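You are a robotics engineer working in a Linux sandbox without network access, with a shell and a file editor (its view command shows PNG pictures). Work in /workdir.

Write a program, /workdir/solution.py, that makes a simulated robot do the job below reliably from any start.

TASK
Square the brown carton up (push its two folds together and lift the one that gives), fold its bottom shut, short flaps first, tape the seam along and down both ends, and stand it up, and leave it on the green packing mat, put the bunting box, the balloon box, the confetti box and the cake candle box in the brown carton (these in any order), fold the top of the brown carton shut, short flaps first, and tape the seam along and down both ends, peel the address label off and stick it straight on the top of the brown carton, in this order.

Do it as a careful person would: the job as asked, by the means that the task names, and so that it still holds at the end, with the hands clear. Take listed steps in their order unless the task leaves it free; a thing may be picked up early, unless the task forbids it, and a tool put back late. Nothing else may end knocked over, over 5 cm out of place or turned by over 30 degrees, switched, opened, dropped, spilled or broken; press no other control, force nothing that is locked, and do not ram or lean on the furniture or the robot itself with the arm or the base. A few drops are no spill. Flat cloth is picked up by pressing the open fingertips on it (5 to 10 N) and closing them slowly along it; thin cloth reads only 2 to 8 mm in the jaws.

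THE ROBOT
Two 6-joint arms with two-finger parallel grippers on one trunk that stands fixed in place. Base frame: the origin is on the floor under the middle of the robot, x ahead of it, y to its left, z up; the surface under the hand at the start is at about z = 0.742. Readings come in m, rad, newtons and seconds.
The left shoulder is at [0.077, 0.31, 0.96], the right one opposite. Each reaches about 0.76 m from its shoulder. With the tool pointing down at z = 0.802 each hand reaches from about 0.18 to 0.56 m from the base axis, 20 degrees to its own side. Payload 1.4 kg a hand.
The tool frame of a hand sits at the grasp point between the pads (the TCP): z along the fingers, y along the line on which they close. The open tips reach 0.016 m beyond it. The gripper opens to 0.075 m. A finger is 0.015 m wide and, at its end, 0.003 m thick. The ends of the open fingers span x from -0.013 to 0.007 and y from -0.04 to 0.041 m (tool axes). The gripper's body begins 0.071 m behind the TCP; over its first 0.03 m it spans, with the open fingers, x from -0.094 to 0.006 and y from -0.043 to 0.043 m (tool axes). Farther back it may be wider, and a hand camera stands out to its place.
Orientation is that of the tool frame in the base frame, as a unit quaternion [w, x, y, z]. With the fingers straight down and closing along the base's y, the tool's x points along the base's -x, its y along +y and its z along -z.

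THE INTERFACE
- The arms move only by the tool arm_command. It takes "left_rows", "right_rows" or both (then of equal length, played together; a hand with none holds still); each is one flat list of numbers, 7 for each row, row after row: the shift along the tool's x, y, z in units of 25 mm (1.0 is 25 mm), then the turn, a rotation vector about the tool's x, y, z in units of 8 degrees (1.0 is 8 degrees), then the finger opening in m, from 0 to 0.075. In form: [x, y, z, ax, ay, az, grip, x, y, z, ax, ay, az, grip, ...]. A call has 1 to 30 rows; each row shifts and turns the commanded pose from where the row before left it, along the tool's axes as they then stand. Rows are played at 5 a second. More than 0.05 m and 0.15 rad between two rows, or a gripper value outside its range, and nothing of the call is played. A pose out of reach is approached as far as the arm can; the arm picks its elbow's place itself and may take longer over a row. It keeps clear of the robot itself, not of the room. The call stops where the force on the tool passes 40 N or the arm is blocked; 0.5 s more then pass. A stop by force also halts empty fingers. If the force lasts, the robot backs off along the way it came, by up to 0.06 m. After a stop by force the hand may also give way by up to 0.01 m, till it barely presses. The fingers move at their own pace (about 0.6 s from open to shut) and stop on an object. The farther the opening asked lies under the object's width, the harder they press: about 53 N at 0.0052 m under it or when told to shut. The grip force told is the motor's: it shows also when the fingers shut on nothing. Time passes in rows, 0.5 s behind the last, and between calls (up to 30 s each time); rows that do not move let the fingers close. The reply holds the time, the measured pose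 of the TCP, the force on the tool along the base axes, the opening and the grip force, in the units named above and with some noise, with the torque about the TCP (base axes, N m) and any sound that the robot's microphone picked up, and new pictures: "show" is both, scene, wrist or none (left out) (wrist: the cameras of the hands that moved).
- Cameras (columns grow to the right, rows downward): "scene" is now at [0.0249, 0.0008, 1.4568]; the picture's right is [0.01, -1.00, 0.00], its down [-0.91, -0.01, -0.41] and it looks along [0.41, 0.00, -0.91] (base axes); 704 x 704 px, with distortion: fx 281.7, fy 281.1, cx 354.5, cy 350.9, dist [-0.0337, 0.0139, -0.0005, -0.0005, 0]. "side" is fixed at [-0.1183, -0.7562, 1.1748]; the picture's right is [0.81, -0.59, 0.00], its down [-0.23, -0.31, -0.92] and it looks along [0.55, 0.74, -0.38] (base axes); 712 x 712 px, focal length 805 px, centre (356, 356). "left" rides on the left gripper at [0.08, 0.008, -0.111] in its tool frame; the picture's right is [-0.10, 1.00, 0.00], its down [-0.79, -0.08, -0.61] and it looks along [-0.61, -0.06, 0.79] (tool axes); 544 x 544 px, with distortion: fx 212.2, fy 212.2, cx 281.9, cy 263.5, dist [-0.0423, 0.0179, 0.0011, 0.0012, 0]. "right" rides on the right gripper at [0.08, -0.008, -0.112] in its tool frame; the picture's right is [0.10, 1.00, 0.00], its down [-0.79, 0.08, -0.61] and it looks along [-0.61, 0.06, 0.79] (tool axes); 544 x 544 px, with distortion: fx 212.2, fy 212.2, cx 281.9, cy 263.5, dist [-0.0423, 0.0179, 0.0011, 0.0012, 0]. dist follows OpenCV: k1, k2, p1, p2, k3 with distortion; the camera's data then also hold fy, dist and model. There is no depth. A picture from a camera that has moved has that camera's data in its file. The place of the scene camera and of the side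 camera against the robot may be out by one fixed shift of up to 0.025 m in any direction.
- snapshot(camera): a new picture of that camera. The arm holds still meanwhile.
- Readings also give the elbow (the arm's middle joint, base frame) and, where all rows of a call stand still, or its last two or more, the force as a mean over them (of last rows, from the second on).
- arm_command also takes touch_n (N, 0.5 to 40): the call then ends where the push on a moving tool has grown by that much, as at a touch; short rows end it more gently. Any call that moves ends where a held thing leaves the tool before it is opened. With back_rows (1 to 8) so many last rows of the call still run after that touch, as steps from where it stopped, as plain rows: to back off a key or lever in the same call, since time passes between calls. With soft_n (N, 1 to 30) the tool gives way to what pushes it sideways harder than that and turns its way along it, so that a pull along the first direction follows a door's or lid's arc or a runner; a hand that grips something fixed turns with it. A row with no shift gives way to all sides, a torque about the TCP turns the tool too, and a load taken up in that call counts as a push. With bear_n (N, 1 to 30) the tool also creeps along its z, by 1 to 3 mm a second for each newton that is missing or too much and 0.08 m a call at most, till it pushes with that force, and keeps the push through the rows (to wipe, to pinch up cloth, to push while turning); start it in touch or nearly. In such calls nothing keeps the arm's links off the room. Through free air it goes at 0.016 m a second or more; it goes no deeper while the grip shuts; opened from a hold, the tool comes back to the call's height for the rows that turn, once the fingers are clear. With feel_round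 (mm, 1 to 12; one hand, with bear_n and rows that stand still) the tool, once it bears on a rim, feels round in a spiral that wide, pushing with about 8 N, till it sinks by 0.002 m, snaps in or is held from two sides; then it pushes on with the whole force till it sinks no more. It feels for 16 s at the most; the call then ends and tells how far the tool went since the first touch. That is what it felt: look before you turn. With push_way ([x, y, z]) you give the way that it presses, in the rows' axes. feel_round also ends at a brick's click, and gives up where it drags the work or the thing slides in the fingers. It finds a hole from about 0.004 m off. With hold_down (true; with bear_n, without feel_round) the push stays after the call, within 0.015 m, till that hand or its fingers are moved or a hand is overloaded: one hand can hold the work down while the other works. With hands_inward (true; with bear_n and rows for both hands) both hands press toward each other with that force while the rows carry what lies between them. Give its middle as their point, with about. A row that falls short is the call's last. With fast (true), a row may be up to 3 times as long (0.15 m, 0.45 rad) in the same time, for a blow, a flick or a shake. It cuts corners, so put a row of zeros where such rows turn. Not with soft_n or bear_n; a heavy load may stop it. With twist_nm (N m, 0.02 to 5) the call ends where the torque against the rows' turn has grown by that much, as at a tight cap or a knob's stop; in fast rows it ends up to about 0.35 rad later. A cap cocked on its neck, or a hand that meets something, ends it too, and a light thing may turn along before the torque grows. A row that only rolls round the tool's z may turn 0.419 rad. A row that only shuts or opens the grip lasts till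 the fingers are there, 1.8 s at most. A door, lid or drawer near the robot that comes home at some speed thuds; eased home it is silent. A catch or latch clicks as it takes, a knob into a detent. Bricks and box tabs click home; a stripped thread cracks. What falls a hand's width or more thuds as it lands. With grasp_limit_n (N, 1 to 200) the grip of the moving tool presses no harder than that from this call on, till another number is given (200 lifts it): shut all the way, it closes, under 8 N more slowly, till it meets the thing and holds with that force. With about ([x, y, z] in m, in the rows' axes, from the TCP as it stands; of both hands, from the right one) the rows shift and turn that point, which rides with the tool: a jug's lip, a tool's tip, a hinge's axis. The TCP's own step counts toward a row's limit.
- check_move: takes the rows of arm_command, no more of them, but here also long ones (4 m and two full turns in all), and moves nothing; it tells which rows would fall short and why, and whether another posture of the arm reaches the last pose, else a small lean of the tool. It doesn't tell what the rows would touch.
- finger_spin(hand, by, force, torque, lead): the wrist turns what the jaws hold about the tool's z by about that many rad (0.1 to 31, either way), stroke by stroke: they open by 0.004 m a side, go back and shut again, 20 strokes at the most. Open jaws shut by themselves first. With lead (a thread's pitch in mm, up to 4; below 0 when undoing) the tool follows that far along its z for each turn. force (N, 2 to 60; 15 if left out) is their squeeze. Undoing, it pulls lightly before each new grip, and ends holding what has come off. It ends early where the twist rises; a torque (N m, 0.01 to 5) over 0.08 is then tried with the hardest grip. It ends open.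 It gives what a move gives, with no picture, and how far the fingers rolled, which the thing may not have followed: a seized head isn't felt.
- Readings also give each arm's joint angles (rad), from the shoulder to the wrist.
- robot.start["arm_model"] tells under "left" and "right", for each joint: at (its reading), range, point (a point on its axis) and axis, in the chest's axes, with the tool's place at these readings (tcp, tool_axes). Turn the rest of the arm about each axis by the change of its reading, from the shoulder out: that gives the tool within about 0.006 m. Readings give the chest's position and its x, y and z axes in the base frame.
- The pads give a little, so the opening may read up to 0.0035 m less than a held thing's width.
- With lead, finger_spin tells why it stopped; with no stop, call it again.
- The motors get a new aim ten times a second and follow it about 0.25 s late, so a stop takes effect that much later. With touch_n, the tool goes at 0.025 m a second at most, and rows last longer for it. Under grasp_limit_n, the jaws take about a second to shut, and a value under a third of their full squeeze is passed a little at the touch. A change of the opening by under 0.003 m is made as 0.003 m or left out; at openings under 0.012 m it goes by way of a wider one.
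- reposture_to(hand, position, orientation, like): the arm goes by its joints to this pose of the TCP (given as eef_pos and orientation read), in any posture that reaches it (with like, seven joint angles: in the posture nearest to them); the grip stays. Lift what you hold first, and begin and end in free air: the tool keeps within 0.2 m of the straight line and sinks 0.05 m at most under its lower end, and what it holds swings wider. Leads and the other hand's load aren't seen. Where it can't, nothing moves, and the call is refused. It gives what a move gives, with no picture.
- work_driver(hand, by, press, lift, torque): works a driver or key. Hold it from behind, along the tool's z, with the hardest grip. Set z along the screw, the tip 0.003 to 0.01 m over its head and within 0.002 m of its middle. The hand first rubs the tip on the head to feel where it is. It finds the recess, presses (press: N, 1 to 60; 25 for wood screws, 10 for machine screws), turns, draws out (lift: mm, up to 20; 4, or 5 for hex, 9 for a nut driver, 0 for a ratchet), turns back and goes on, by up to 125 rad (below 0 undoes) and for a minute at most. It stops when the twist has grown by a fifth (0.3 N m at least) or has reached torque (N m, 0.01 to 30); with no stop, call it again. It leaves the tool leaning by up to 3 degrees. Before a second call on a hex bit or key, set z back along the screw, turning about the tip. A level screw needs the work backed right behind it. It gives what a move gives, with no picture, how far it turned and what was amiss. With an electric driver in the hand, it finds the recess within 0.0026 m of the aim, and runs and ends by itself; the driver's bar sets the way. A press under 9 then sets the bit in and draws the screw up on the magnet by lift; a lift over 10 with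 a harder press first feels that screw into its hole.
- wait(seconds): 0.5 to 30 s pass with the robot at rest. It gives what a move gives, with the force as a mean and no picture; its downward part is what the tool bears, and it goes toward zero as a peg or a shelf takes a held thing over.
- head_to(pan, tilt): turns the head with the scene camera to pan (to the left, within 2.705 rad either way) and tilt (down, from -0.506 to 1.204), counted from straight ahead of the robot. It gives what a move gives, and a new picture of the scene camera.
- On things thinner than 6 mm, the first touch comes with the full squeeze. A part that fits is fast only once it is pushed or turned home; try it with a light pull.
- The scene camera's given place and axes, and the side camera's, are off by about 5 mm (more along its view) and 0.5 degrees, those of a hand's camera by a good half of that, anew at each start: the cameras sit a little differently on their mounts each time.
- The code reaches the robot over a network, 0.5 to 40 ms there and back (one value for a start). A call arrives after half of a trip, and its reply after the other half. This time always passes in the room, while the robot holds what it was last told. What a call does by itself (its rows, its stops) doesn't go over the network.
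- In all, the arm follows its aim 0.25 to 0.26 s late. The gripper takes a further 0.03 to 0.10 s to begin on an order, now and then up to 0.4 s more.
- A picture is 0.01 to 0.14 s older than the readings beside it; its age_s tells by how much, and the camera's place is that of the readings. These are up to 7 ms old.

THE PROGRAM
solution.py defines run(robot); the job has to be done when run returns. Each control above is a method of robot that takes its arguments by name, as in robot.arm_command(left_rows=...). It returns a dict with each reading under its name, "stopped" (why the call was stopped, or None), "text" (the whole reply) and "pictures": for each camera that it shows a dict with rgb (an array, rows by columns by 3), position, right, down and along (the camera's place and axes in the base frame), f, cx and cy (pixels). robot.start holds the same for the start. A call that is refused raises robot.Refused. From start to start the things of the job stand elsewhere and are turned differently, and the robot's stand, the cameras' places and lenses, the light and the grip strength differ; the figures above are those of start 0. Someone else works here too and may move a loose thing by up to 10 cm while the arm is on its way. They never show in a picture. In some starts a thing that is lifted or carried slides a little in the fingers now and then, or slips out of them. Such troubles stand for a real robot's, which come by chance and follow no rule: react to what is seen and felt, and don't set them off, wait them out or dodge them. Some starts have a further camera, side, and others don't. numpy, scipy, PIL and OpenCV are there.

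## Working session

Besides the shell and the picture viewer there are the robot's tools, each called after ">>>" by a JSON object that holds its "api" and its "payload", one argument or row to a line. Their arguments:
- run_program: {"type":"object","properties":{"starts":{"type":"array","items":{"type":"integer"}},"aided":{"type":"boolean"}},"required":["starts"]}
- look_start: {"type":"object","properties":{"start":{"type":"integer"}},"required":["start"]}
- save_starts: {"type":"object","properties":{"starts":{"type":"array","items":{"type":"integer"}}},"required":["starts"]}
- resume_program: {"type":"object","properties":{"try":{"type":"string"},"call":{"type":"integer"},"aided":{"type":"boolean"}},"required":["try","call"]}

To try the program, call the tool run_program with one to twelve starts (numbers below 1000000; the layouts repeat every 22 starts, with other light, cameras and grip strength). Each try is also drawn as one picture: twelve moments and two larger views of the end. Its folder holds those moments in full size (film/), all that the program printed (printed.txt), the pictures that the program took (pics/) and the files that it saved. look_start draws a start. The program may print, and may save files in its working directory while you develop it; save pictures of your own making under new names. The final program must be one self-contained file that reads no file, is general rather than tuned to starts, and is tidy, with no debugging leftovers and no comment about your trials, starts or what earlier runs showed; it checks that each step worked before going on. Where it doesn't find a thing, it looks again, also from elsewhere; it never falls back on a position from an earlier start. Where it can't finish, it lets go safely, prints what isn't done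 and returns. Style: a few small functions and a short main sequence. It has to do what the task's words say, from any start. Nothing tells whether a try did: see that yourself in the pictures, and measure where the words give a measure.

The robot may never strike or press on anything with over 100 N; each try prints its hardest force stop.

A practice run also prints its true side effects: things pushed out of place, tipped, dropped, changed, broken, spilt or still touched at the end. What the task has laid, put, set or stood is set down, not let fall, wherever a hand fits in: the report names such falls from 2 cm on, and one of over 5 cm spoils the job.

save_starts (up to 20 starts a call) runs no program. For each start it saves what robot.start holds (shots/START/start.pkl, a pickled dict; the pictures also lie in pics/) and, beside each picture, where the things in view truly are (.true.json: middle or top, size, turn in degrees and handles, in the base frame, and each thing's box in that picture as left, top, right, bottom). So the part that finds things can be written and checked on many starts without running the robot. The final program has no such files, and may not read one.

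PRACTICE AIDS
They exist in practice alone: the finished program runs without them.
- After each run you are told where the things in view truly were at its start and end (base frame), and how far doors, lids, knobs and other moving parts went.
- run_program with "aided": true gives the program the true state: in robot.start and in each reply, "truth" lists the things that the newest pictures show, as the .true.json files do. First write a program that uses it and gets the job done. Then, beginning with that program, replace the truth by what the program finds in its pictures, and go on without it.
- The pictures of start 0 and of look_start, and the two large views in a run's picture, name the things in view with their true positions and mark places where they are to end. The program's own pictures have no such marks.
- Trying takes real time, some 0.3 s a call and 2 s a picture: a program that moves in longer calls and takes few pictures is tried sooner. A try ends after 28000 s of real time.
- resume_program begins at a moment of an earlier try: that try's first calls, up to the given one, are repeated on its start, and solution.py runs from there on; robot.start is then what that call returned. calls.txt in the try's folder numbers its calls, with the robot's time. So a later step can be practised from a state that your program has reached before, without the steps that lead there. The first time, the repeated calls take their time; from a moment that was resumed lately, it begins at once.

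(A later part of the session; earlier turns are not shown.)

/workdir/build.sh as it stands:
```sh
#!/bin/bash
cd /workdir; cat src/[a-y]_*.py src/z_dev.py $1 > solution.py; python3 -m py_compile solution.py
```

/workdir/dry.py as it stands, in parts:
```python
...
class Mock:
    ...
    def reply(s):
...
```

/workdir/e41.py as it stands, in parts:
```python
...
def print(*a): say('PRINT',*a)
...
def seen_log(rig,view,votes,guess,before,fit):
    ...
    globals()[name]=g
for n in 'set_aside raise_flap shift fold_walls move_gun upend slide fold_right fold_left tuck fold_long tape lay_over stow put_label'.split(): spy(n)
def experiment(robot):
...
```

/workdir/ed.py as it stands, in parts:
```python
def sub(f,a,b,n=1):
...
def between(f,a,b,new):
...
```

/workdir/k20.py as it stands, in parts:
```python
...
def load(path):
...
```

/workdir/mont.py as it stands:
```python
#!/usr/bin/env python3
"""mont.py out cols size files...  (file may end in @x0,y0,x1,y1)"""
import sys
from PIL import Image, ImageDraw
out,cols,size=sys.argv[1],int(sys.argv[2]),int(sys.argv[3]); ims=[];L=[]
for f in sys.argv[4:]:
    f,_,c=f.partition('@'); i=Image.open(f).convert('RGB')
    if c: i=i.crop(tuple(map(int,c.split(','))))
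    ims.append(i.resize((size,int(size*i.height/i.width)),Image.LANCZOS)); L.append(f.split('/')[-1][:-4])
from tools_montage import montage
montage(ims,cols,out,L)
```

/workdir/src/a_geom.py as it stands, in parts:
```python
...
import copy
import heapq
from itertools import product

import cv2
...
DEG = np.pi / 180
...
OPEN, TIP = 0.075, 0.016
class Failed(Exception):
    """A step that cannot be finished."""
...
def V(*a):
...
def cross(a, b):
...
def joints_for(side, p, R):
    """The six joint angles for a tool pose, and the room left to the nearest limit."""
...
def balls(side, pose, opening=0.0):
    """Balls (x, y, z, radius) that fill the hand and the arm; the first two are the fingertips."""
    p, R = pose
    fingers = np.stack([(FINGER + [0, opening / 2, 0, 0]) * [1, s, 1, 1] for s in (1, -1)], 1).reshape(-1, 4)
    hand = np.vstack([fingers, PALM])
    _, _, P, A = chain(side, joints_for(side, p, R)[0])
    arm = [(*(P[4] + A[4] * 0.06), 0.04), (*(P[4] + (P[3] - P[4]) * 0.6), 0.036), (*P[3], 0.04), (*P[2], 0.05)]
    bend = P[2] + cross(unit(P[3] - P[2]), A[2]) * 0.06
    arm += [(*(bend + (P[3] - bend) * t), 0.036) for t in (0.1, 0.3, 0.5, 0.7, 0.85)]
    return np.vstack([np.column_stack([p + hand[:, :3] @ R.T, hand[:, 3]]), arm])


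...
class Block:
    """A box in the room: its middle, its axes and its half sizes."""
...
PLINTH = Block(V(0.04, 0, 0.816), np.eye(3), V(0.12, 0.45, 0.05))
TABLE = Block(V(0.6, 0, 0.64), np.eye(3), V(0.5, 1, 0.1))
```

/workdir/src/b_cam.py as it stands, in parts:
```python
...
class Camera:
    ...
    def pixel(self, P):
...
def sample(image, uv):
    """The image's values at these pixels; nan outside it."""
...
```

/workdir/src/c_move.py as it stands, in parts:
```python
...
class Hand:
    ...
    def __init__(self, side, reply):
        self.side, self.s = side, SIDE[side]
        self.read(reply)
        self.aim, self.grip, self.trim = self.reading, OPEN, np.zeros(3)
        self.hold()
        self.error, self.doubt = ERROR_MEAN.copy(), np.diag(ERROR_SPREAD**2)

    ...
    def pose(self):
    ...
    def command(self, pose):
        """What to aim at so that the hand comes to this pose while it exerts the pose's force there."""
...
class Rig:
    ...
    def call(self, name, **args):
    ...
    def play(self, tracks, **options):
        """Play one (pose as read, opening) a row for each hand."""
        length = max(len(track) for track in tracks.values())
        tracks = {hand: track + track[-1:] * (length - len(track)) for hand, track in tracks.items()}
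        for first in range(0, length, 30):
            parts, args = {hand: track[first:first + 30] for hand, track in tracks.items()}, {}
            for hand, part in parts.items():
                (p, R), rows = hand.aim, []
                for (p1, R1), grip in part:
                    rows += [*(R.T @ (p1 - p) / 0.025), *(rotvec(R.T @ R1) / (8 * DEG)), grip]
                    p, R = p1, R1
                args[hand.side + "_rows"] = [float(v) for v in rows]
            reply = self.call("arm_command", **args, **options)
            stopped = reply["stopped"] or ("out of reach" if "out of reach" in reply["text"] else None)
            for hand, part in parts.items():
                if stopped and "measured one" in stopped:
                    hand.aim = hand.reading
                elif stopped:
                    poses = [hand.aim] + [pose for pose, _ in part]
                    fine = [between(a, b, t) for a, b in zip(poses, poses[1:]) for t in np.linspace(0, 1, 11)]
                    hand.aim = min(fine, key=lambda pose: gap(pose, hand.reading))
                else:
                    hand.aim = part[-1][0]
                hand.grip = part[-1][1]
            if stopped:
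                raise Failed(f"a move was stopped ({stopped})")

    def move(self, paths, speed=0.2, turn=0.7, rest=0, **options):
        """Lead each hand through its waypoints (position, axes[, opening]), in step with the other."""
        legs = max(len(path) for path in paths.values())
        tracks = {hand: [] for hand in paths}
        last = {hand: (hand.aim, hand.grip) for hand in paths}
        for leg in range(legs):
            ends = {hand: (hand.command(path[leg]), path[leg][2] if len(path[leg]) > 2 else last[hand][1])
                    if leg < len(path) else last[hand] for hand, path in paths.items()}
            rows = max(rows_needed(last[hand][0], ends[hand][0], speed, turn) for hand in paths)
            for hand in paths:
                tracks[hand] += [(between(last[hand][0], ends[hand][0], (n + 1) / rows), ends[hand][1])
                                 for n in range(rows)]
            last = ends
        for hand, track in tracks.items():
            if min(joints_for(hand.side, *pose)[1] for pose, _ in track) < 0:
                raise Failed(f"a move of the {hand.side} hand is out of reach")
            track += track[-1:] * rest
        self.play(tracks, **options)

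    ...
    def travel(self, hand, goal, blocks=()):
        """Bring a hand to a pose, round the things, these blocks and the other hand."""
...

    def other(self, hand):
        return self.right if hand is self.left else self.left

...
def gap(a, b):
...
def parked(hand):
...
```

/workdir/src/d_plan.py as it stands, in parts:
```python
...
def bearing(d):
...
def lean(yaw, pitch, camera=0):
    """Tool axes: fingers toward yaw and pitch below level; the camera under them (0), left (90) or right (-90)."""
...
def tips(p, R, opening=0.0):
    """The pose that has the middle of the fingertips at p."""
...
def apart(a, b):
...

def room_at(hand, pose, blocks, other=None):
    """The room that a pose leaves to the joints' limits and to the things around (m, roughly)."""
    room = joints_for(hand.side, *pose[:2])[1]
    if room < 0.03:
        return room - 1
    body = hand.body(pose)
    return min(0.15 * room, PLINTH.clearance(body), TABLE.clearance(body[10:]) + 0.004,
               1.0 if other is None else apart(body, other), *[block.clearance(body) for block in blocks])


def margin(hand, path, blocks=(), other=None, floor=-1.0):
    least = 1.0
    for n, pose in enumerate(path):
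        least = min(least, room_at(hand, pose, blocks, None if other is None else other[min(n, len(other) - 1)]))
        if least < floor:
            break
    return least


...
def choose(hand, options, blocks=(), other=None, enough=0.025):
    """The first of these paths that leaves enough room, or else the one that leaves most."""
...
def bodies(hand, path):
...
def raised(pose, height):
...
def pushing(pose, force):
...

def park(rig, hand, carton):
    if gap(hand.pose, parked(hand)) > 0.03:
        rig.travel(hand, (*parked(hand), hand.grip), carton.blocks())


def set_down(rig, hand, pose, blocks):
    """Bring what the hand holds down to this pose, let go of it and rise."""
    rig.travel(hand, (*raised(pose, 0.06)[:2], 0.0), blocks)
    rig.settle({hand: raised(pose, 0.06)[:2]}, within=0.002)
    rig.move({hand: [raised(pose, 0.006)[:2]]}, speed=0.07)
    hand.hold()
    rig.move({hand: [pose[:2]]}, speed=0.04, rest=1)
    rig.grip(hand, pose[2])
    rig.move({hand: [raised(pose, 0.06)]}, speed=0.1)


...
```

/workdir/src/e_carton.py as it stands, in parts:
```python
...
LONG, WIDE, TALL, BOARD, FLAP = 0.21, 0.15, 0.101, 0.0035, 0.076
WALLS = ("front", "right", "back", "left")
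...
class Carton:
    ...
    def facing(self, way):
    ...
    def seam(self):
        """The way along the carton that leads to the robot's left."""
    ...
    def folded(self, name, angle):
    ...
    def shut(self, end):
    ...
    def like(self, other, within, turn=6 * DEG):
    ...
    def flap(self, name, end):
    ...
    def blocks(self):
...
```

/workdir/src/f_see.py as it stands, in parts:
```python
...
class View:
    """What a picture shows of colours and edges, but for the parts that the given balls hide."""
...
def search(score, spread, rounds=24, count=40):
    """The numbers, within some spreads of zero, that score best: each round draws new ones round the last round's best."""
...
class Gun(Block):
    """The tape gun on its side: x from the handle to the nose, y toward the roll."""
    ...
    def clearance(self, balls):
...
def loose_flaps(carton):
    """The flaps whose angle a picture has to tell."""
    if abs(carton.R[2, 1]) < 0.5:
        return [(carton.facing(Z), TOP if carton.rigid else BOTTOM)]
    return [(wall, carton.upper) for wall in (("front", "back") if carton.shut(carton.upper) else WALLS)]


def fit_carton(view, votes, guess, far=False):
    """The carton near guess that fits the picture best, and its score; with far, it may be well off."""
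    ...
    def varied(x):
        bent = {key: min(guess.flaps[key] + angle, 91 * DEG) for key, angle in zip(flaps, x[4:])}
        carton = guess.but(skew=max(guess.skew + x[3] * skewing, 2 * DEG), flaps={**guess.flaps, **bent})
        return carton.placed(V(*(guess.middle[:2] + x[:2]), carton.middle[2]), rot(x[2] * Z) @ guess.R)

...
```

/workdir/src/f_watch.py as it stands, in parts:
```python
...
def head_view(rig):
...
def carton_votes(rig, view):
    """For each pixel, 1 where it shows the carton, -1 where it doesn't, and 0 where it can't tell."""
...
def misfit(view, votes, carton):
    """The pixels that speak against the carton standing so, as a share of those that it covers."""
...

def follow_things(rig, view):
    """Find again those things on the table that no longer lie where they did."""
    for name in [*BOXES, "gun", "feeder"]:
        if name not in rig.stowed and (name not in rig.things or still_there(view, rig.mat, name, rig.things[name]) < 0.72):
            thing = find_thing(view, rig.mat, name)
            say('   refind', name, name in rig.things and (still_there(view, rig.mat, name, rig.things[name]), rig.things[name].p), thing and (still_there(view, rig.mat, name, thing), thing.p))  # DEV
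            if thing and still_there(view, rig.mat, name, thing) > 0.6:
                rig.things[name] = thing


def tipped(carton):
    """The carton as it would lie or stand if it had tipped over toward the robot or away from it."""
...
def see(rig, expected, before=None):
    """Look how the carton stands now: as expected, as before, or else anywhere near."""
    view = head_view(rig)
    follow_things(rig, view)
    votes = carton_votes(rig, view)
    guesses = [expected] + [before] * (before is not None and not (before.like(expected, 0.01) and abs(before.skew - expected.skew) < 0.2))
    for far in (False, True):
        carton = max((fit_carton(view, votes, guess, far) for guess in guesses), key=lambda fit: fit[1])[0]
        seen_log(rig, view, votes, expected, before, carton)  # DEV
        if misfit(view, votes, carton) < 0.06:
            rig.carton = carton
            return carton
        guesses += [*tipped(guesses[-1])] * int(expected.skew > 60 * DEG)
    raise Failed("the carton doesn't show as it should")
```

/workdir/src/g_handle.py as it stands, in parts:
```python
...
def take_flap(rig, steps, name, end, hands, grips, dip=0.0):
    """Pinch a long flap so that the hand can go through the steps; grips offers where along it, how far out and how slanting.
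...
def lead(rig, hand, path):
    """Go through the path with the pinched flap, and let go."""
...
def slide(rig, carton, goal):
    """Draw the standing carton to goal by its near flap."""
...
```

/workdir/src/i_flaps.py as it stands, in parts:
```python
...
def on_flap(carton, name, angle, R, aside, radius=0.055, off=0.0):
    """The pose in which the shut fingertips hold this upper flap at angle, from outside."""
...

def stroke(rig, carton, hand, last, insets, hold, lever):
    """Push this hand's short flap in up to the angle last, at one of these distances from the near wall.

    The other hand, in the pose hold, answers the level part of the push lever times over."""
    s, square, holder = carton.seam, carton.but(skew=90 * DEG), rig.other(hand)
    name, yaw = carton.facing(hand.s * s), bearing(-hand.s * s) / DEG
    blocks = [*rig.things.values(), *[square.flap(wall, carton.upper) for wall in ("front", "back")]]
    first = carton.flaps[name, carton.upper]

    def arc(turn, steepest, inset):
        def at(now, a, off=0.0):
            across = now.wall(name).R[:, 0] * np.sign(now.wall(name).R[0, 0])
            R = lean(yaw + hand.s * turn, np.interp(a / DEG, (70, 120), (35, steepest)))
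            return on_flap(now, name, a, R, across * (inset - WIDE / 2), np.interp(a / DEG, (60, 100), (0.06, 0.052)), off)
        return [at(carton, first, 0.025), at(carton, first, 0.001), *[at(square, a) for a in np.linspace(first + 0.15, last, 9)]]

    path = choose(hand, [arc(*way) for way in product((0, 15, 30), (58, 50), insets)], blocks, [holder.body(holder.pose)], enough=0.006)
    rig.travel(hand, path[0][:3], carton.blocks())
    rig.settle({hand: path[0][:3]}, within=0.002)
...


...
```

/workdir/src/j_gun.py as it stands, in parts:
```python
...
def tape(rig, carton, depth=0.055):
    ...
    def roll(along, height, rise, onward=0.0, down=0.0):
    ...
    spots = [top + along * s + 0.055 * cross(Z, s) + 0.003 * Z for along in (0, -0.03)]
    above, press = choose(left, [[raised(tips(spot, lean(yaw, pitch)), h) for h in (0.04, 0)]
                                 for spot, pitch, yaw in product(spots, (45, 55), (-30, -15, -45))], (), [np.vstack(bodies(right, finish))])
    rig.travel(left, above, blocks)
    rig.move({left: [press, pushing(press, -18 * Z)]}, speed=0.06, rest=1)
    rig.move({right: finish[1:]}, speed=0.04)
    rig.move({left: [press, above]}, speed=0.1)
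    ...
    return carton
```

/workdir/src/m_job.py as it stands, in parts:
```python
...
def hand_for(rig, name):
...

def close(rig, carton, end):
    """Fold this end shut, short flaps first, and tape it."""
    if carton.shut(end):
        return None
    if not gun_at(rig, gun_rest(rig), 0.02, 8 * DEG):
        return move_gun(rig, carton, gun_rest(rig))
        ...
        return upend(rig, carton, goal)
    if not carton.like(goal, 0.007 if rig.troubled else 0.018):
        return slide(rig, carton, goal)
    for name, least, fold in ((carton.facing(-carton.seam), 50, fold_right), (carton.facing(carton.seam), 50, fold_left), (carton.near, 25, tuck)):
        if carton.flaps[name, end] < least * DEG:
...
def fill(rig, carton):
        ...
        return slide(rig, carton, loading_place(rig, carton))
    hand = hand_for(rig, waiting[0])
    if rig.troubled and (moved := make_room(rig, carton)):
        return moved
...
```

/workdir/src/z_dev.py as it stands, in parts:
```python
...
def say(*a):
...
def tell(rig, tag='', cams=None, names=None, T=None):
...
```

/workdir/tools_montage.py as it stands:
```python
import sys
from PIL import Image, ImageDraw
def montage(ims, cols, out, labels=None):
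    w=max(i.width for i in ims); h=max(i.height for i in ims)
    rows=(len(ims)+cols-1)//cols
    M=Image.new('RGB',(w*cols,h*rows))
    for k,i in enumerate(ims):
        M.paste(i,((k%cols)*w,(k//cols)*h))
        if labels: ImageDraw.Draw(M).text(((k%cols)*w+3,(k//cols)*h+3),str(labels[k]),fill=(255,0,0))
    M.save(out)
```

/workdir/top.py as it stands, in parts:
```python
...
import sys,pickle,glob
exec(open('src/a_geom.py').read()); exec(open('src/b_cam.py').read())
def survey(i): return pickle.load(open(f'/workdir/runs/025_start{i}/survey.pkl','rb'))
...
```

```bash
cd /workdir && python3 - <<'E'
from ed import *
sub('a_geom.py','import heapq\n','import heapq\nimport re\n')
sub('a_geom.py','(*P[3], 0.04)','(*P[3], 0.045)')
between('c_move.py','            reply = self.call("arm_command", **args, **options)','    def move(self','''            reply = self.call("arm_command", **args, **options)
            short = re.search(r"row (\\d+):.*short by ([\\d.]+) m and ([\\d.]+) rad", reply["text"])
            for hand, part in parts.items():
                poses, hand.grip = [hand.aim] + [pose for pose, _ in part], part[-1][1]
                hand.aim, hand.astray = poses[-1], hand.astray or bool(short or reply["stopped"])
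                if reply["stopped"]:
                    hand.aim = hand.reading
                elif short:
                    a, b = poses[int(short[1]) - 1:][:2]
                    missed = (float(short[2]) + 0.14 * float(short[3])) * (f"{hand.side} hand out of reach" in reply["text"])
                    hand.aim = between(a, b, max(0.0, 1 - missed / (gap(a, b) + 1e-9)))
            if reply["stopped"] or (short and max(gap(hand.aim, track[-1][0]) for hand, track in tracks.items()) > 0.015):
                raise Failed("a move was stopped" if reply["stopped"] else "a move fell short")

''')
sub('c_move.py','self.aim, self.grip, self.trim = self.reading, OPEN, np.zeros(3)','self.aim, self.grip, self.trim, self.astray = self.reading, OPEN, np.zeros(3), False')
sub('c_move.py','''    def other(self, hand):''','''    def reset(self, hand, pose):
        """Send a hand to a pose by its joints, so that its aim is known again after a stop."""
        hand.trim = np.zeros(3)
        p, R = hand.command(pose)
        self.call("reposture_to", hand=hand.side, position=p.tolist(), orientation=np.roll(Rotation.from_matrix(R).as_quat(), 1).tolist())
        hand.aim, hand.astray = (p, R), False

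    def other(self, hand):''')
between('d_plan.py','def room_at(','def margin(','''def room_at(hand, pose, blocks, other=None):
    """The room that a pose leaves to the joints' limits and to the things around (m, roughly); about -1 where the robot won't aim."""
    room = joints_for(hand.side, *pose[:2])[1]
    if room < 0.03:
        return room - 1
    body = hand.body(pose)
    own = min(0.15 * room, PLINTH.clearance(body), 1.0 if other is None else apart(body, other))
    if own < 0.035 or len(pose) > 3:
        aim = hand.command(pose)
        aimed = balls(hand.side, aim)
        spare = min(0.15 * joints_for(hand.side, *aim)[1], PLINTH.clearance(aimed))
        if spare < 0.001:
            return spare - 1
        own = min(own, spare + 0.005, 1.0 if other is None else apart(aimed, other) + 0.005)
    return min(own, TABLE.clearance(body[10:]) + 0.004, *[block.clearance(body) for block in blocks])


''')
between('d_plan.py','def park(','def set_down(','''def park(rig, hand, carton):
    if gap(hand.pose, parked(hand)) > 0.03:
        try:
            rig.travel(hand, (*parked(hand), hand.grip), carton.blocks())
        except Failed:
            hand.astray = True
    if hand.astray:
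        rig.reset(hand, parked(hand))


''')
sub('j_gun.py','''    above, press = choose(left, [[raised(tips(spot, lean(yaw, pitch)), h) for h in (0.04, 0)]
                                 for spot, pitch, yaw in product(spots, (45, 55), (-30, -15, -45))], (), [np.vstack(bodies(right, finish))])
    rig.travel(left, above, blocks)
    rig.move({left: [press, pushing(press, -18 * Z)]}, speed=0.06, rest=1)
''','''    presses = [tips(spot, lean(yaw, pitch)) for spot, pitch, yaw in product(spots, (45, 55, 35), (-30, -15, -45))]
    above, press, firmly = choose(left, [[raised(press, 0.04), press, pushing(press, -18 * Z)] for press in presses], (),
                                  [np.vstack(bodies(right, finish + [right.command(pose) for pose in finish]))])
    rig.travel(left, above, blocks)
    rig.move({left: [press, firmly]}, speed=0.06, rest=1)
''')
sub('i_flaps.py','def stroke(','''def spread(rig, carton):
    """Bend both long flaps outward at once, so that they leave room for the boxes and the short flaps."""
    s, right, shares = carton.seam, rig.right, np.linspace(0, 1, 6)
    near, far = (carton.flaps[name, carton.upper] * (1 - shares) - 48 * DEG * shares for name in (carton.near, carton.far))
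    left, bend = take_flap(rig, [carton.folded(carton.near, a) for a in [*near, *near[-2:-5:-1]]], carton.near, carton.upper, [rig.left],
                           lambda hand: [(LONG / 2 - 0.02, 0.056, swing) for swing in (85, 75, 95, 65)])

    def push(R, along):
        def at(a, off):
            crease, out, inward = carton.on_flap(carton.far, carton.upper, a)
            return pushing(tips(crease + along * s + out * 0.058 + inward * (BOARD / 2 + 0.003 + off), R), inward * max(-5, 12 * (a - far[0])))
        return [raised(at(far[0], 0.02), 0.04)[:3], at(far[0], 0.02), *[at(a, 0) for a in far]]

    path = choose(right, [push(lean(bearing(s) / DEG - 90 + turn, pitch), along) for along in (0, -0.03) for turn in (0, 20) for pitch in (45, 55, 35)],
                  [carton.flap(name, carton.upper) for name in WALLS if name != carton.far], bodies(left, bend[:1] * 2 + bend[:6]), enough=0.012)
    rig.travel(right, path[0], carton.blocks())
    rig.move({right: path[1:3]}, speed=0.08)
    rig.move({left: bend[1:6], right: path[3:]}, speed=0.06, turn=0.5, rest=3)
    tell(rig, 'spread')  # DEV
    rig.move({left: bend[6:-1], right: [pose[:3] for pose in path[-2:-5:-1]]}, speed=0.08, turn=0.5)
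    rig.move({right: path[1::-1]}, speed=0.1)
    lead(rig, left, bend[-2:])
    return carton.folded(carton.near, -19 * DEG).folded(carton.far, -19 * DEG)


def stroke(''')
sub('m_job.py','''    if carton.shut(end):
        return None
''','''    if carton.shut(end):
        return None if shows_tape(head_view(rig), carton) else carton.folded(carton.near, 55 * DEG).folded(carton.far, 55 * DEG)
''')
sub('m_job.py','''    if not carton.like(goal, 0.007 if rig.troubled else 0.018):
        return slide(rig, carton, goal)
''','''    if rig.troubled and carton.flaps[carton.facing(carton.seam), end] < 15 * DEG and not splayed(carton):
        return spread(rig, carton)
    if not carton.like(goal, 0.007 if rig.troubled else 0.018):
        return slide(rig, carton, goal)
''')
sub('m_job.py','''    hand = hand_for(rig, waiting[0])
''','''    if not rig.stowed and not splayed(carton):
        return spread(rig, carton)
    hand = hand_for(rig, waiting[0])
''')
sub('m_job.py','def close(','''def splayed(carton):
    return max(carton.flaps[name, carton.upper] for name in (carton.near, carton.far)) < -7 * DEG


def close(''')
sub('f_see.py','''    return [(wall, carton.upper) for wall in (("front", "back") if carton.shut(carton.upper) else WALLS)]''','''    return [] if carton.shut(carton.upper) else [(wall, carton.upper) for wall in WALLS]''')
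sub('f_see.py','bent = {key: min(guess.flaps[key] + angle, 91 * DEG)','bent = {key: min(guess.flaps[key] + angle, (77 if key[0] in ("front", "back") else 91) * DEG)')
sub('f_watch.py','def follow_things(','''def shows_tape(view, carton):
    """Whether a strip of stronger colour runs along the whole seam."""
    spots = carton.top + np.linspace(-0.09, 0.09, 10)[:, None, None] * carton.seam + V(-0.01, 0.01, -0.06, 0.06)[:, None] * cross(Z, carton.seam)
    strength = sample(view.strength, view.cam.pixel(spots))
    say('   tape', strength.T[:, ::3].ravel().round(2))  # DEV
    return (strength[:, :2].mean(1) > np.median(strength[:, 2:]) + 0.1).mean() > 0.85


def follow_things(''')
between('f_watch.py','    for far in (False, True):','    raise Failed("the carton doesn','''    fits = [fit_carton(view, votes, guess) for guess in guesses[:1]]
    if misfit(view, votes, fits[0][0]) > 0.04 or not fits[0][0].like(expected, 0.03, 8 * DEG):
        guesses += [*tipped(guesses[-1])] * int(expected.skew > 60 * DEG and len(guesses) == 1)
        fits += [fit_carton(view, votes, guess, far) for guess in guesses for far in (False, True)]
    rig.carton = max(fits, key=lambda fit: fit[1])[0]
    seen_log(rig, view, votes, expected, before, rig.carton)  # DEV
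    if misfit(view, votes, rig.carton) < 0.06:
        return rig.carton
''')
sub('/workdir/e41.py',"fold_right fold_left","spread fold_right fold_left")
E
cat k20.py k21.py k18.py; sed -n 1,60p src/b_cam.py | grep -n "def \|class "
```

```text
from lib import *
import pickle,sys,glob
def load(path):
    out=[]
    for d in pickle.load(open(path,'rb')):
        shot=dict(d['shot']); shot['rgb']=cv2.imdecode(shot['rgb'],1); cam=Camera(shot); d['cam']=cam.moved(d['err'],cam.p)
        for k in ('guess','true','before'):
            if k in d: c=Carton(V(0,0,0),np.eye(3)); vars(c).update(d[k]); d[k]=c
        d['brown']=np.unpackbits(d['brown'])[:704*704].reshape(704,704)>0; out.append(d)
    return out
def draw(d,cs,S=3,half=110,view=None):
    cam=d['cam']; im=cv2.resize(cam.rgb,None,fx=S,fy=S,interpolation=cv2.INTER_CUBIC)
    if view is not None: im[cv2.resize((~view.bare).astype(np.uint8),None,fx=S,fy=S,interpolation=0)>0]//=2
    for c,col in zip(cs,((0,255,255),(255,0,255))):
        for b in c.blocks():
            k=b.half.argmin(); P=b.points(CORNERS[CORNERS[:,k]>0]*(np.arange(3)!=k))[[0,1,3,2]]
            cv2.polylines(im,[((cam.pixel(P)*S+(S-1)/2)*16).astype(np.int32)],True,col,1,cv2.LINE_AA,4)
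    u,w=(cam.pixel(d['true'].middle)*S).astype(int); return im[w-half*S:w+half*S,u-half*S:u+half*S]
if __name__=='__main__':
    D=load('runs/070_start1/sees.pkl'); ims=[draw(d,[d['true']],3,85,View(d['cam'],d['balls'])) for d in D[4:10]]
    cv2.imwrite('v/m1.png',np.vstack([np.hstack(ims[:3]),np.hstack(ims[3:])])[...,::-1])
from k20 import *
import lib,time
for s in (7,1):
  for d in load(f'runs/070_start{s}/sees.pkl'):
    class R: also_brown=d['brown']&table_zone(d['cam'],d['mat'],(0.16,-0.42),(1.2,0.5)); things={}
    v=View(d['cam'],d['balls']); votes=carton_votes(R,v); t=time.time(); f,sc=fit_carton(v,votes,d['guess']); a,b=f,d['true']; k=loose_flaps(b)
    print(d['stage'],((a.middle-b.middle)*1000).round(),'%.1f %.1f'%(rotvec(a.R@b.R.T)[2]/DEG,(a.skew-b.skew)/DEG),[round((a.flaps[f]-b.flaps[f])/DEG) for f in k],'misfit %.3f'%misfit(v,votes,f),[round(misfit(v,votes,b.but(p=b.p+e)),3) for e in (0*X,0.015*X,0.015*Y)],'%.1fs'%(time.time()-t))
from scan import *
import pickle,sys,traceback,time
from multiprocessing import Pool
LAY=pickle.load(open('LAY.pkl','rb')); lib.see=lambda rig,c,*a,**k:c; lib.confirm=lambda *a:0; lib.check_grip=lambda *a:0; lib.reach_for=lambda rig,h,n,p,b:rig.travel(h,raised(p,0.06),b)
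Dry.routes='-r' in sys.argv
_sd=lib.set_down
def sd(rig,h,p,b): rig.last=p; _sd(rig,h,p,b)
lib.set_down=sd
def one(i):
    d=LAY[i]; rig=Dry(d['mat']); rig.things={k:Block(*b) if k!='gun' else lib.Gun(*b[:2]) for k,b in d['things'].items()}; rig.gun_home=rig.things['gun']; rig.stowed={}; rig.troubled=rig.labelled=False; c=Carton(*d['carton']); out=[]; t0=time.time()
    for what,(st,n) in lib.STAGES.items():
        NOTES.clear(); k=0
        try:
            while (e:=st(rig,c)) is not None:
                c=e; k+=1; assert k<n,what
                for h in rig.hands: park(rig,h,c)
                for nm in BOXES:
                    if nm not in rig.things and nm not in rig.stowed: p,R=rig.last[:2]; rig.things[nm]=Block(V(*p[:2],0.74+BOXES[nm][2]/2),rot(bearing(cross(R[:,1],Z))*Z),BOXES[nm]/2)
        except Failed as e: out.append('FAIL %s: %s %s %s'%(what,e,[f.name for f in traceback.extract_tb(sys.exc_info()[2])][2:],NOTES[-1:])); break
        bad=[(round(v*1000),t.split(' ')[0]) for v,t in NOTES if v<0.002 and 'label' not in what and not('closing' in what and t.startswith('r:blk') and v>-0.007) and v>-0.5]
        out.append('%d'%k+(' %s'%bad if bad else ''))
    return '%d %s %.0fs '%(i,d['mat'][:2],time.time()-t0)+'; '.join(out)
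with Pool(2) as p:
    for r in p.imap(one,[int(a) for a in sys.argv[1:] if a[0]!='-'] or range(22)): print(r,flush=True)
5:class Camera:
8:    def __init__(self, shot):
19:    def pixel(self, P):
28:    def ray(self, uv):
34:    def on_level(self, uv, z):
38:    def moved(self, x, pivot):
44:def sample(image, uv):
56:def mat_green(image):
```

```bash
cd /workdir && cat lib.py scan.py | head -70 && cat > k22.py <<'E'
from k20 import *
import lib,time
class R: pass
def resee(d):
    rig=R(); rig.also_brown=d['brown']; rig.things={k:(Gun(*b[:2]) if k=='gun' else Block(*b)) for k,b in d['things'].items()}
    v=View(d['cam'],d['balls']); lib.head_view=lambda r:v; lib.follow_things=lambda *a:0; lib.seen_log=lambda *a:0
    t=time.time()
    try: a=lib.see(rig,d['guess'],d['before'])
    except Failed: a=rig.carton
    return a,v,misfit(v,carton_votes(rig,v),a),time.time()-t
if __name__=='__main__':
  lib.say=print
  for s,ns in ((7,(248,288,300)),(18,(123,309,321,441))):
    for d in load(f'runs/072_start{s}/sees.pkl'):
        if d['n'] in ns:
            a,v,m,t=resee(d); print(s,d['n'],d['stage'],a.middle,a.R[2].round(1),bearing(a.seam)/DEG,'misfit %.3f %.1fs'%(m,t),a.shut(a.upper) and shows_tape(v,a))
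        elif d['stage']=='tuck': print('untaped',shows_tape(View(d['cam']),d['true']))
E
./build.sh e41.py; python3 k22.py; time python3 k18.py
```

```text
import glob
exec(''.join(open(f).read() for f in sorted(glob.glob('/workdir/src/[a-y]_*.py'))))
np.set_printoptions(precision=3, suppress=True, linewidth=170)
def say(*a): pass
class H(Hand):
    def __init__(s,side): s.side,s.s,s.grip=side,SIDE[side],0.0; s.hold(); s.error=ERROR_MEAN*0; s.trim=np.zeros(3)
"dev: kinematic feasibility of the steps"
import lib
from lib import *
NOTES=[]
def _say(*a):
    if a[0].strip() in('choose',): NOTES.append((float(a[2]),a[1][0]+':'+str(a[-1]).split(',')[0]))
    if a[0].strip() in('stow',): NOTES.append((float(a[2]),str(a[3]).split(',')[0]+'|'+a[5].split(',')[0]))
lib.say=_say; lib.tell=lambda *a,**k:None; lib.NAMES=()
src=open('/workdir/src/z_dev.py').read(); exec(src[src.index('def why('):src.index('_move=Rig')],lib.__dict__)
class Dry(Rig):
    routes=False
    def __init__(s,mat):
        s.left,s.right=s.hands=[H('left'),H('right')]; s.mat=V(*mat); s.things={}
        for h in s.hands: h.aim=h.reading=parked(h); h.opening=0.003; h.force=np.zeros(3)
    def play(s,tracks,**o):
        for h,t in tracks.items(): h.aim=h.reading=t[-1][0]; h.grip=h.opening=t[-1][1]
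    def travel(s,h,goal,blocks=()):
        if s.routes: return Rig.travel(s,h,goal,blocks)
        if h.room(goal[:2])<0: raise Failed('travel goal')
        h.aim=h.reading=goal[:2]; h.grip=goal[2]
    def grip(s,h,o,**k): h.grip=o; return {35:0.003,200:0.022}.get(k.get('grasp_limit_n'),o)
    def settle(s,poses,**k): s.move({h:[p] for h,p in poses.items()})
_ch=lib.choose_hand
def choose_hand(rig,ways,blocks,hands,enough=0.025):
    n=len(NOTES)
    try: return _ch(rig,ways,blocks,hands,enough)
    finally: del NOTES[n:]
lib.choose_hand=choose_hand
def trial(f):
    NOTES.clear()
    try: f()
    except Failed as e: return '   X %-14s'%(min(NOTES)[1].split()[0] if NOTES and min(NOTES)[0]<-0.01 else str(e)[2:16])
    m=min(NOTES+[(0.01,'')]); return '%4d %-14s'%(m[0]*1000,(m[1].split() or [''])[0][:14] if m[0]<0.006 else '')
def stand(x,y,psi,end):
    c=Carton(V(0,0,0),LYING,90*DEG)
    if end==TOP:
        for w in WALLS: c.flaps[w,BOTTOM]=90*DEG
    else: c.flaps['back',BOTTOM]=-31*DEG
    return c.placed(V(x,y,0.8685 if end==BOTTOM else 0.794),standing(psi*DEG,end))
def table(title,f,xs,ys):
    from multiprocessing import Pool
    global _f; _f=f
    with Pool(os.cpu_count()) as p: r=p.map(_one,[(x,y) for x in xs for y in ys])
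    print('##',title,' y=',ys)
    for n,x in enumerate(xs): print('%.3f'%x,*r[n*len(ys):(n+1)*len(ys)])
import os
def _one(a): return trial(lambda:_f(*a))
   tape [0.38 0.37 0.37 0.38 0.38 0.39 0.37 0.38 0.39 0.43 0.35 0.37 0.37 0.38 0.4  0.37]
untaped False
   tape [0.7  0.68 0.68 0.68 0.69 0.69 0.69 0.68 0.37 0.38 0.4  0.37 0.39 0.37 0.39 0.38]
7 248 tape [ 0.467 -0.054  0.868] [ 0. -1.  0.] 104.50751356687208 misfit 0.005 2.7s True
   tape [0.69 0.7  0.68 0.67 0.68 0.7  0.69 0.68 0.39 0.39 0.39 0.38 0.37 0.38 0.39 0.38]
7 288 tape [ 0.468 -0.054  0.868] [ 0. -1.  0.] 103.97365008772759 misfit 0.004 2.8s True
   tape [0.69 0.69 0.69 0.69 0.69 0.68 0.68 0.68 0.39 0.37 0.4  0.38 0.38 0.38 0.38 0.37]
7 300 lay_over [ 0.419 -0.031  0.868] [ 0. -1.  0.] 64.23217473309803 misfit 0.001 13.3s True
18 123 fold_walls [ 0.496 -0.115  0.753] [0. 0. 1.] 83.26949871697038 misfit 0.003 13.7s False
   tape [0.39 0.39 0.4  0.39 0.41 0.41 0.39 0.38 0.4  0.4  0.36 0.4  0.41 0.4  0.4  0.4 ]
untaped False
   tape [0.43 0.7  0.69 0.67 0.62 0.65 0.69 0.68 0.39 0.4  0.4  0.39 0.39 0.39 0.39 0.38]
18 309 tape [ 0.483 -0.054  0.868] [ 0. -1.  0.] 104.99310435077615 misfit 0.006 2.9s False
   tape [0.4  0.39 0.39 0.39 0.38 0.38 0.39 0.38 0.39 0.39 0.39 0.39 0.39 0.39 0.39 0.38]
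18 321 lay_over [ 0.543 -0.025  0.821] [ 0. -0. -1.] 90.46977196947489 misfit 0.009 2.8s False
18 441 fold_left [ 0.477 -0.084  0.794] [ 0.  1. -0.] 103.10112529235724 misfit 0.010 19.9s Falsemultiprocessing.pool.RemoteTraceback: 
"""
Traceback (most recent call last):
  File "/workdir/k18.py", line 16, in one
    for h in rig.hands: park(rig,h,c)
                        ~~~~^^^^^^^^^
  File "<string>", line 663, in park
AttributeError: 'H' object has no attribute 'astray'
"""

The above exception was the direct cause of the following exception:

Traceback (most recent call last):
  File "/workdir/k18.py", line 24, in <module>
    for r in p.imap(one,[int(a) for a in sys.argv[1:] if a[0]!='-'] or range(22)): print(r,flush=True)
             ~~~~~~^^^^^^^^^^^^^^^^^^^^^^^^^^^^^^^^^^^^^^^^^^^^^^^^^^^^^^^^^^^^^^
AttributeError: 'H' object has no attribute 'astray'

real	0m0.896s
user	0m1.286s
sys	0m0.080s
```

```bash
cd /workdir && P=runs/072_start18/pics; ls $P | grep png | sed -n 62,78p | tr '\n' ' '; sed -n 276,300p runs/072_start18/calls.txt | tr '\n' ' '; sed -i 's/s.trim=np.zeros(3)$/s.trim=np.zeros(3); s.astray=False/' lib.py; sed -i 's/^LAY=pickle.load(open(.LAY.pkl.,.rb.));/& lib.head_view=lambda r:0; lib.shows_tape=lambda *a:True;/' k18.py
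```

```text
258_side.png 272_scene.png 273_side.png 275_scene.png 292_scene.png 293_side.png 295_scene.png 302_scene.png 303_side.png 312_scene.png 313_side.png 317_right.png 347_scene.png 348_side.png 359_scene.png 360_side.png 362_scene.png 276 646.2 s snapshot 277 649.6 s arm_command 278 654.0 s arm_command 279 654.9 s arm_command 280 654.9 s snapshot 281 656.3 s arm_command 282 657.4 s arm_command 283 659.2 s arm_command 284 663.4 s arm_command 285 664.4 s arm_command 286 665.3 s arm_command 287 667.2 s arm_command 288 671.6 s arm_command 289 674.7 s arm_command 290 676.9 s arm_command 291 679.7 s arm_command 292 686.2 s arm_command 293 690.9 s arm_command 294 693.8 s arm_command 295 698.3 s arm_command 296 700.0 s arm_command 297 704.1 s arm_command 298 709.1 s arm_command 299 714.2 s arm_command 300 715.2 s arm_command 
```

```bash
cd /workdir && P=runs/072_start18/pics; C=300,190,500,390; ./mont.py v/a.png 3 530 $P/312_scene.png@$C $P/347_scene.png@$C $P/359_scene.png@$C $P/313_side.png@250,150,650,550 $P/348_side.png@250,150,650,550 $P/360_side.png@250,150,650,550; (time python3 k18.py) > /tmp/k18.txt 2>&1 &
```

```text
(no output)
```

View /workdir/v/a.png

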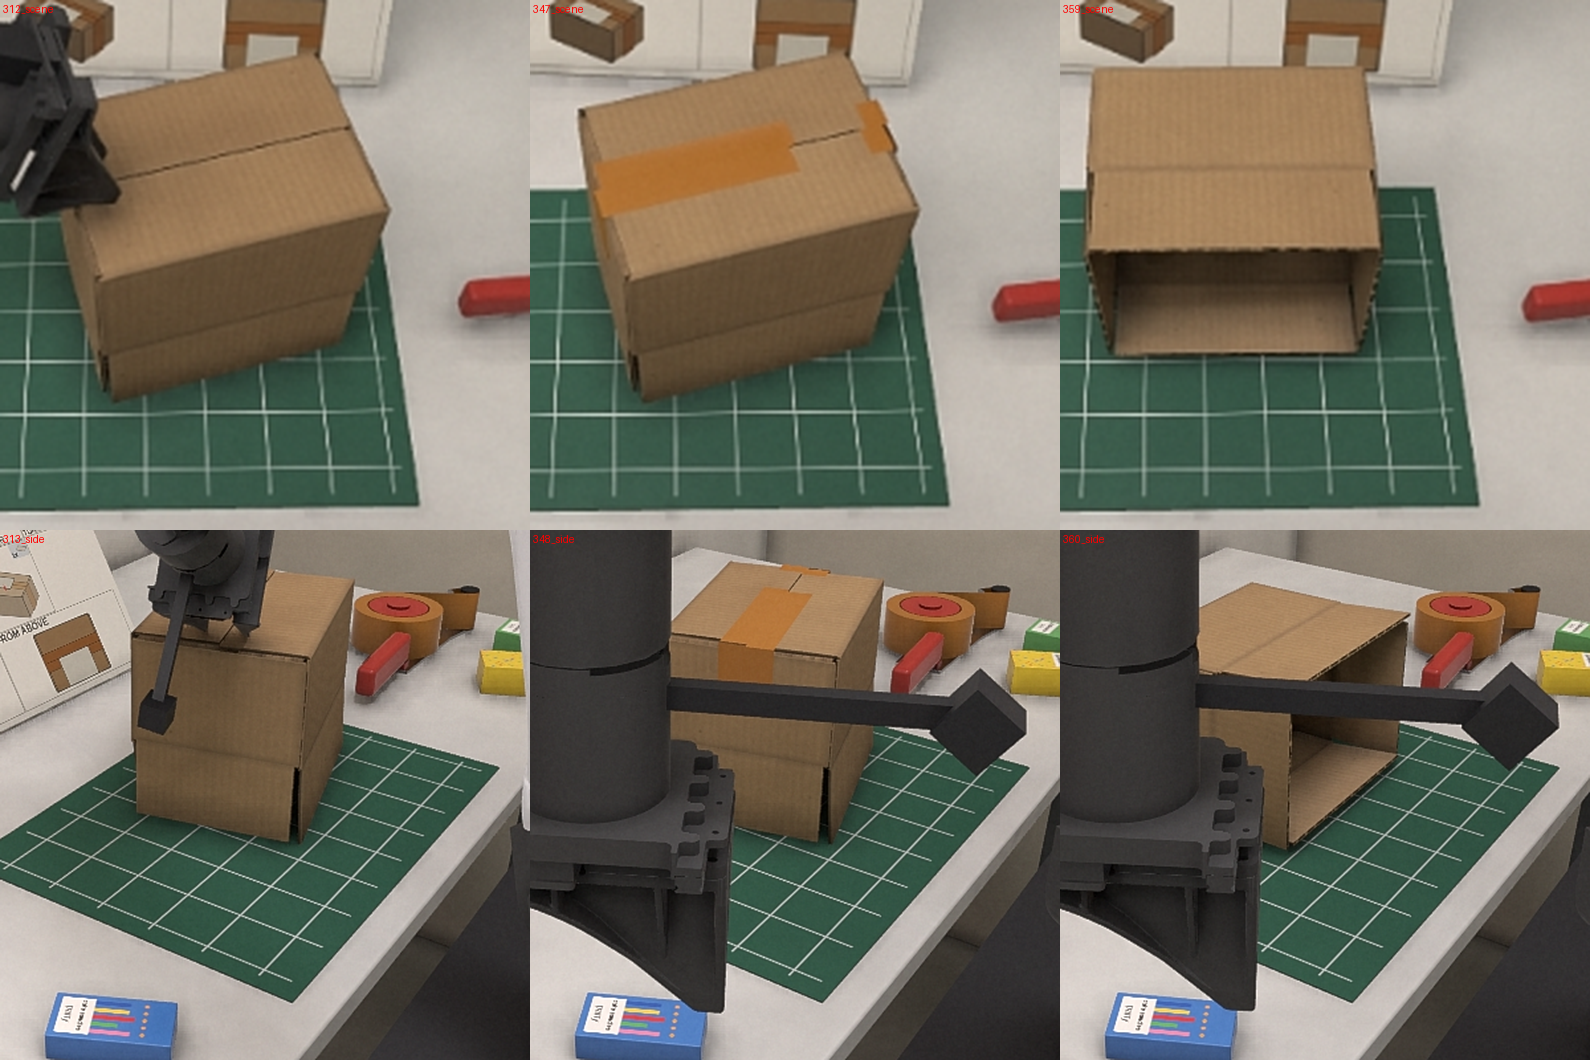

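```bash
cd /workdir && grep -l snap runs/*/log.txt runs/*/printed.txt 2>/dev/null | tr '\n' ' '; for f in $(grep -l "heard.*snap" runs/0[0-6]*/log.txt); do echo "== $f"; grep -B2 -A1 "heard.*snap" $f | sed 's/  */ /g' | cut -c1-170 | head -12; done | head -90
```

```text
runs/052_start7/log.txt runs/053_start7/log.txt runs/054_start7/log.txt runs/055_start7/log.txt runs/064_start7/log.txt runs/065_start7/log.txt runs/072_start18/log.txt runs/072_start7/log.txt == runs/052_start7/log.txt
[236] pull L [0.249 0.559 0.999] [ 0. -1. -0.] R [0.423 0.139 1.026] [ 0. -1. -4.] C [0.396, -0.081, 0.868] y-75.0 t90 lwall=87 rB=90
 roller s 0.136 across 0.002 z -0.075 rise 62 miss [-0.002 0. -0.002] tq [0.23 0.02 0.01]
 [237] text: heard: snap
[239] away L [0.249 0.559 0.999] [ 0. -0. 0.] R [0.409 0.194 1.039] [ 0. -0. -3.] C [0.396, -0.081, 0.868] y-75.0 t90 lwall=87
== runs/053_start7/log.txt
[238] off L [ 0.403 -0.054 0.928] [ 1. -0. 19.] R [0.385 0.281 0.967] [-0. -3. -4.] C [0.393, -0.065, 0.868] y-75.0 t90 lwall=87 rB=90 rwall=87
 roller s 0.180 across 0.002 z -0.055 rise 22 miss [-0.002 0. -0.002] tq [0.29 0.01 0.01]
 [241] text: heard: snap
[242] away L [0.2 0.5 0.987] [0. 1. 1.] R [0.457 0.014 1.185] [ 1. 2. -3.] C [0.393, -0.065, 0.868] y-75.0 t90 lwall=87 rB=90 rwall=87
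== runs/054_start7/log.txt
[242] tip L [0.362 0.42 1.201] [0. 0. 0.] R [0.399 0.23 1.018] [ 1. 4. -4.] C [0.394, -0.065, 0.868] y-75.0 t90 lwall=87
 roller s 0.179 across 0.000 z -0.058 rise 45 miss [-0.002 0.001 -0.004] tq [ 0.22 0.01 -0.03]
 [243] text: heard: snap
[244] away L [0.362 0.42 1.201] [1. 1. 1.] R [0.455 0.013 1.185] [ 1. 2. -4.] C [0.394, -0.065, 0.868] y-75.0 t90 lwall=87 rB=90 rwall=87
== runs/055_start7/log.txt
 choose left 0.032 [ 0.612 -0.354 -0.707] [-0.612 0.354 -0.707] 
 [220] text: heard: rip, rip
 [223] text: heard: snap
[230] see L [0.363 0.42 1.201] [-0. 0. -1.] R [ 0.472 -0.381 0.822] [-2. 1. -1.] C [0.395, -0.064, 0.868] y-75.0 t90 bB=90 bT=2 fB=90 fT=1 rB=90 rwall=87
== runs/064_start7/log.txt
 gun grip 0.0218
 [402] text: heard: rip
 [403] text: heard: rip, snap, rip, rip, rip
 [404] text: heard: rip, rip
--
 [407] text: heard: rip, rip, rip, rip
 choose left 0.044 [ 0.497 -0.287 -0.819] [-0.709 0.41 -0.574] 
 [410] text: heard: rip, snap, rip
 [413] text: heard: snap
[420] see L [0.362 0.42 1.2 ] [ 1. 0. -1.] R [ 0.473 -0.379 0.822] [ 0. -1. -0.] C [0.538, -0.013, 0.794] y-76.0 t90 bB=90 bT=90 fB=90 fT=90 lT=90 rB=90 rT=90 rwall=87
== runs/065_start7/log.txt
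 choose left 0.028 [ 0.612 -0.354 -0.707] [-0.612 0.354 -0.707] 
 [410] text: heard: rip
 [413] text: heard: snap
[420] see L [0.362 0.42 1.2 ] [ 0. -0. 0.] R [ 0.472 -0.379 0.822] [-1. 0. 0.] C [0.538, -0.013, 0.794] y-76.0 t90 bB=90 bT=90 fB=90 fT=90 lT=90 lwall=87 rT=90 rwall=87
```

```bash
cd /workdir && ./mont.py v/a.png 2 700 runs/072_start18/pics/317_right.png runs/072_start18/pics/348_side.png@490,180,640,330; cat /tmp/k18.txt
```

```text
0 [ 0.435 -0.05 ] 4s 2; 5; 6; 2; 5; 5; 1; 1
1 [0.485 0.   ] 4s 3; 5; 6; 2; 5; 5; 1; 1
2 [0.485 0.   ] 3s 2; 5; 6; 2; 5; 5; 1; 1
3 [0.435 0.1  ] 4s 2; 5; 6; 2; 5; 5; 1; 1
4 [0.585 0.1  ] 4s 4; 5; 6; 2; 5; 5; 1; 1
5 [0.435 0.   ] 4s 2; 5; 6; 2; 5; 5; 1; 1
6 [ 0.485 -0.05 ] 0s 3; FAIL squaring the carton up: there is no room for the right hand ['raise_flap', 'choose'] [(-0.998, 'r:J3@0 -0.998')]
7 [0.435 0.05 ] 4s 2; 5; 6; 2; 5; 5; 1; 1
8 [0.535 0.05 ] 4s 3; 5; 6; 2; 5; 5; 1; 1
9 [ 0.535 -0.05 ] 4s 2; 5; 6; 2; 5; 5; 1; 1
10 [ 0.535 -0.05 ] 4s 3; 5; 6; 2; 5; 5; 1; 1
11 [0.535 0.05 ] 4s 1; 5; 6; 2; 5; 5; 1; 1
12 [0.485 0.1  ] 4s 2; 5; 6; 2; 5; 5; 1; 1
13 [0.485 0.1  ] 4s 3; 5; 6; 2; 5; 5; 1; 1
```

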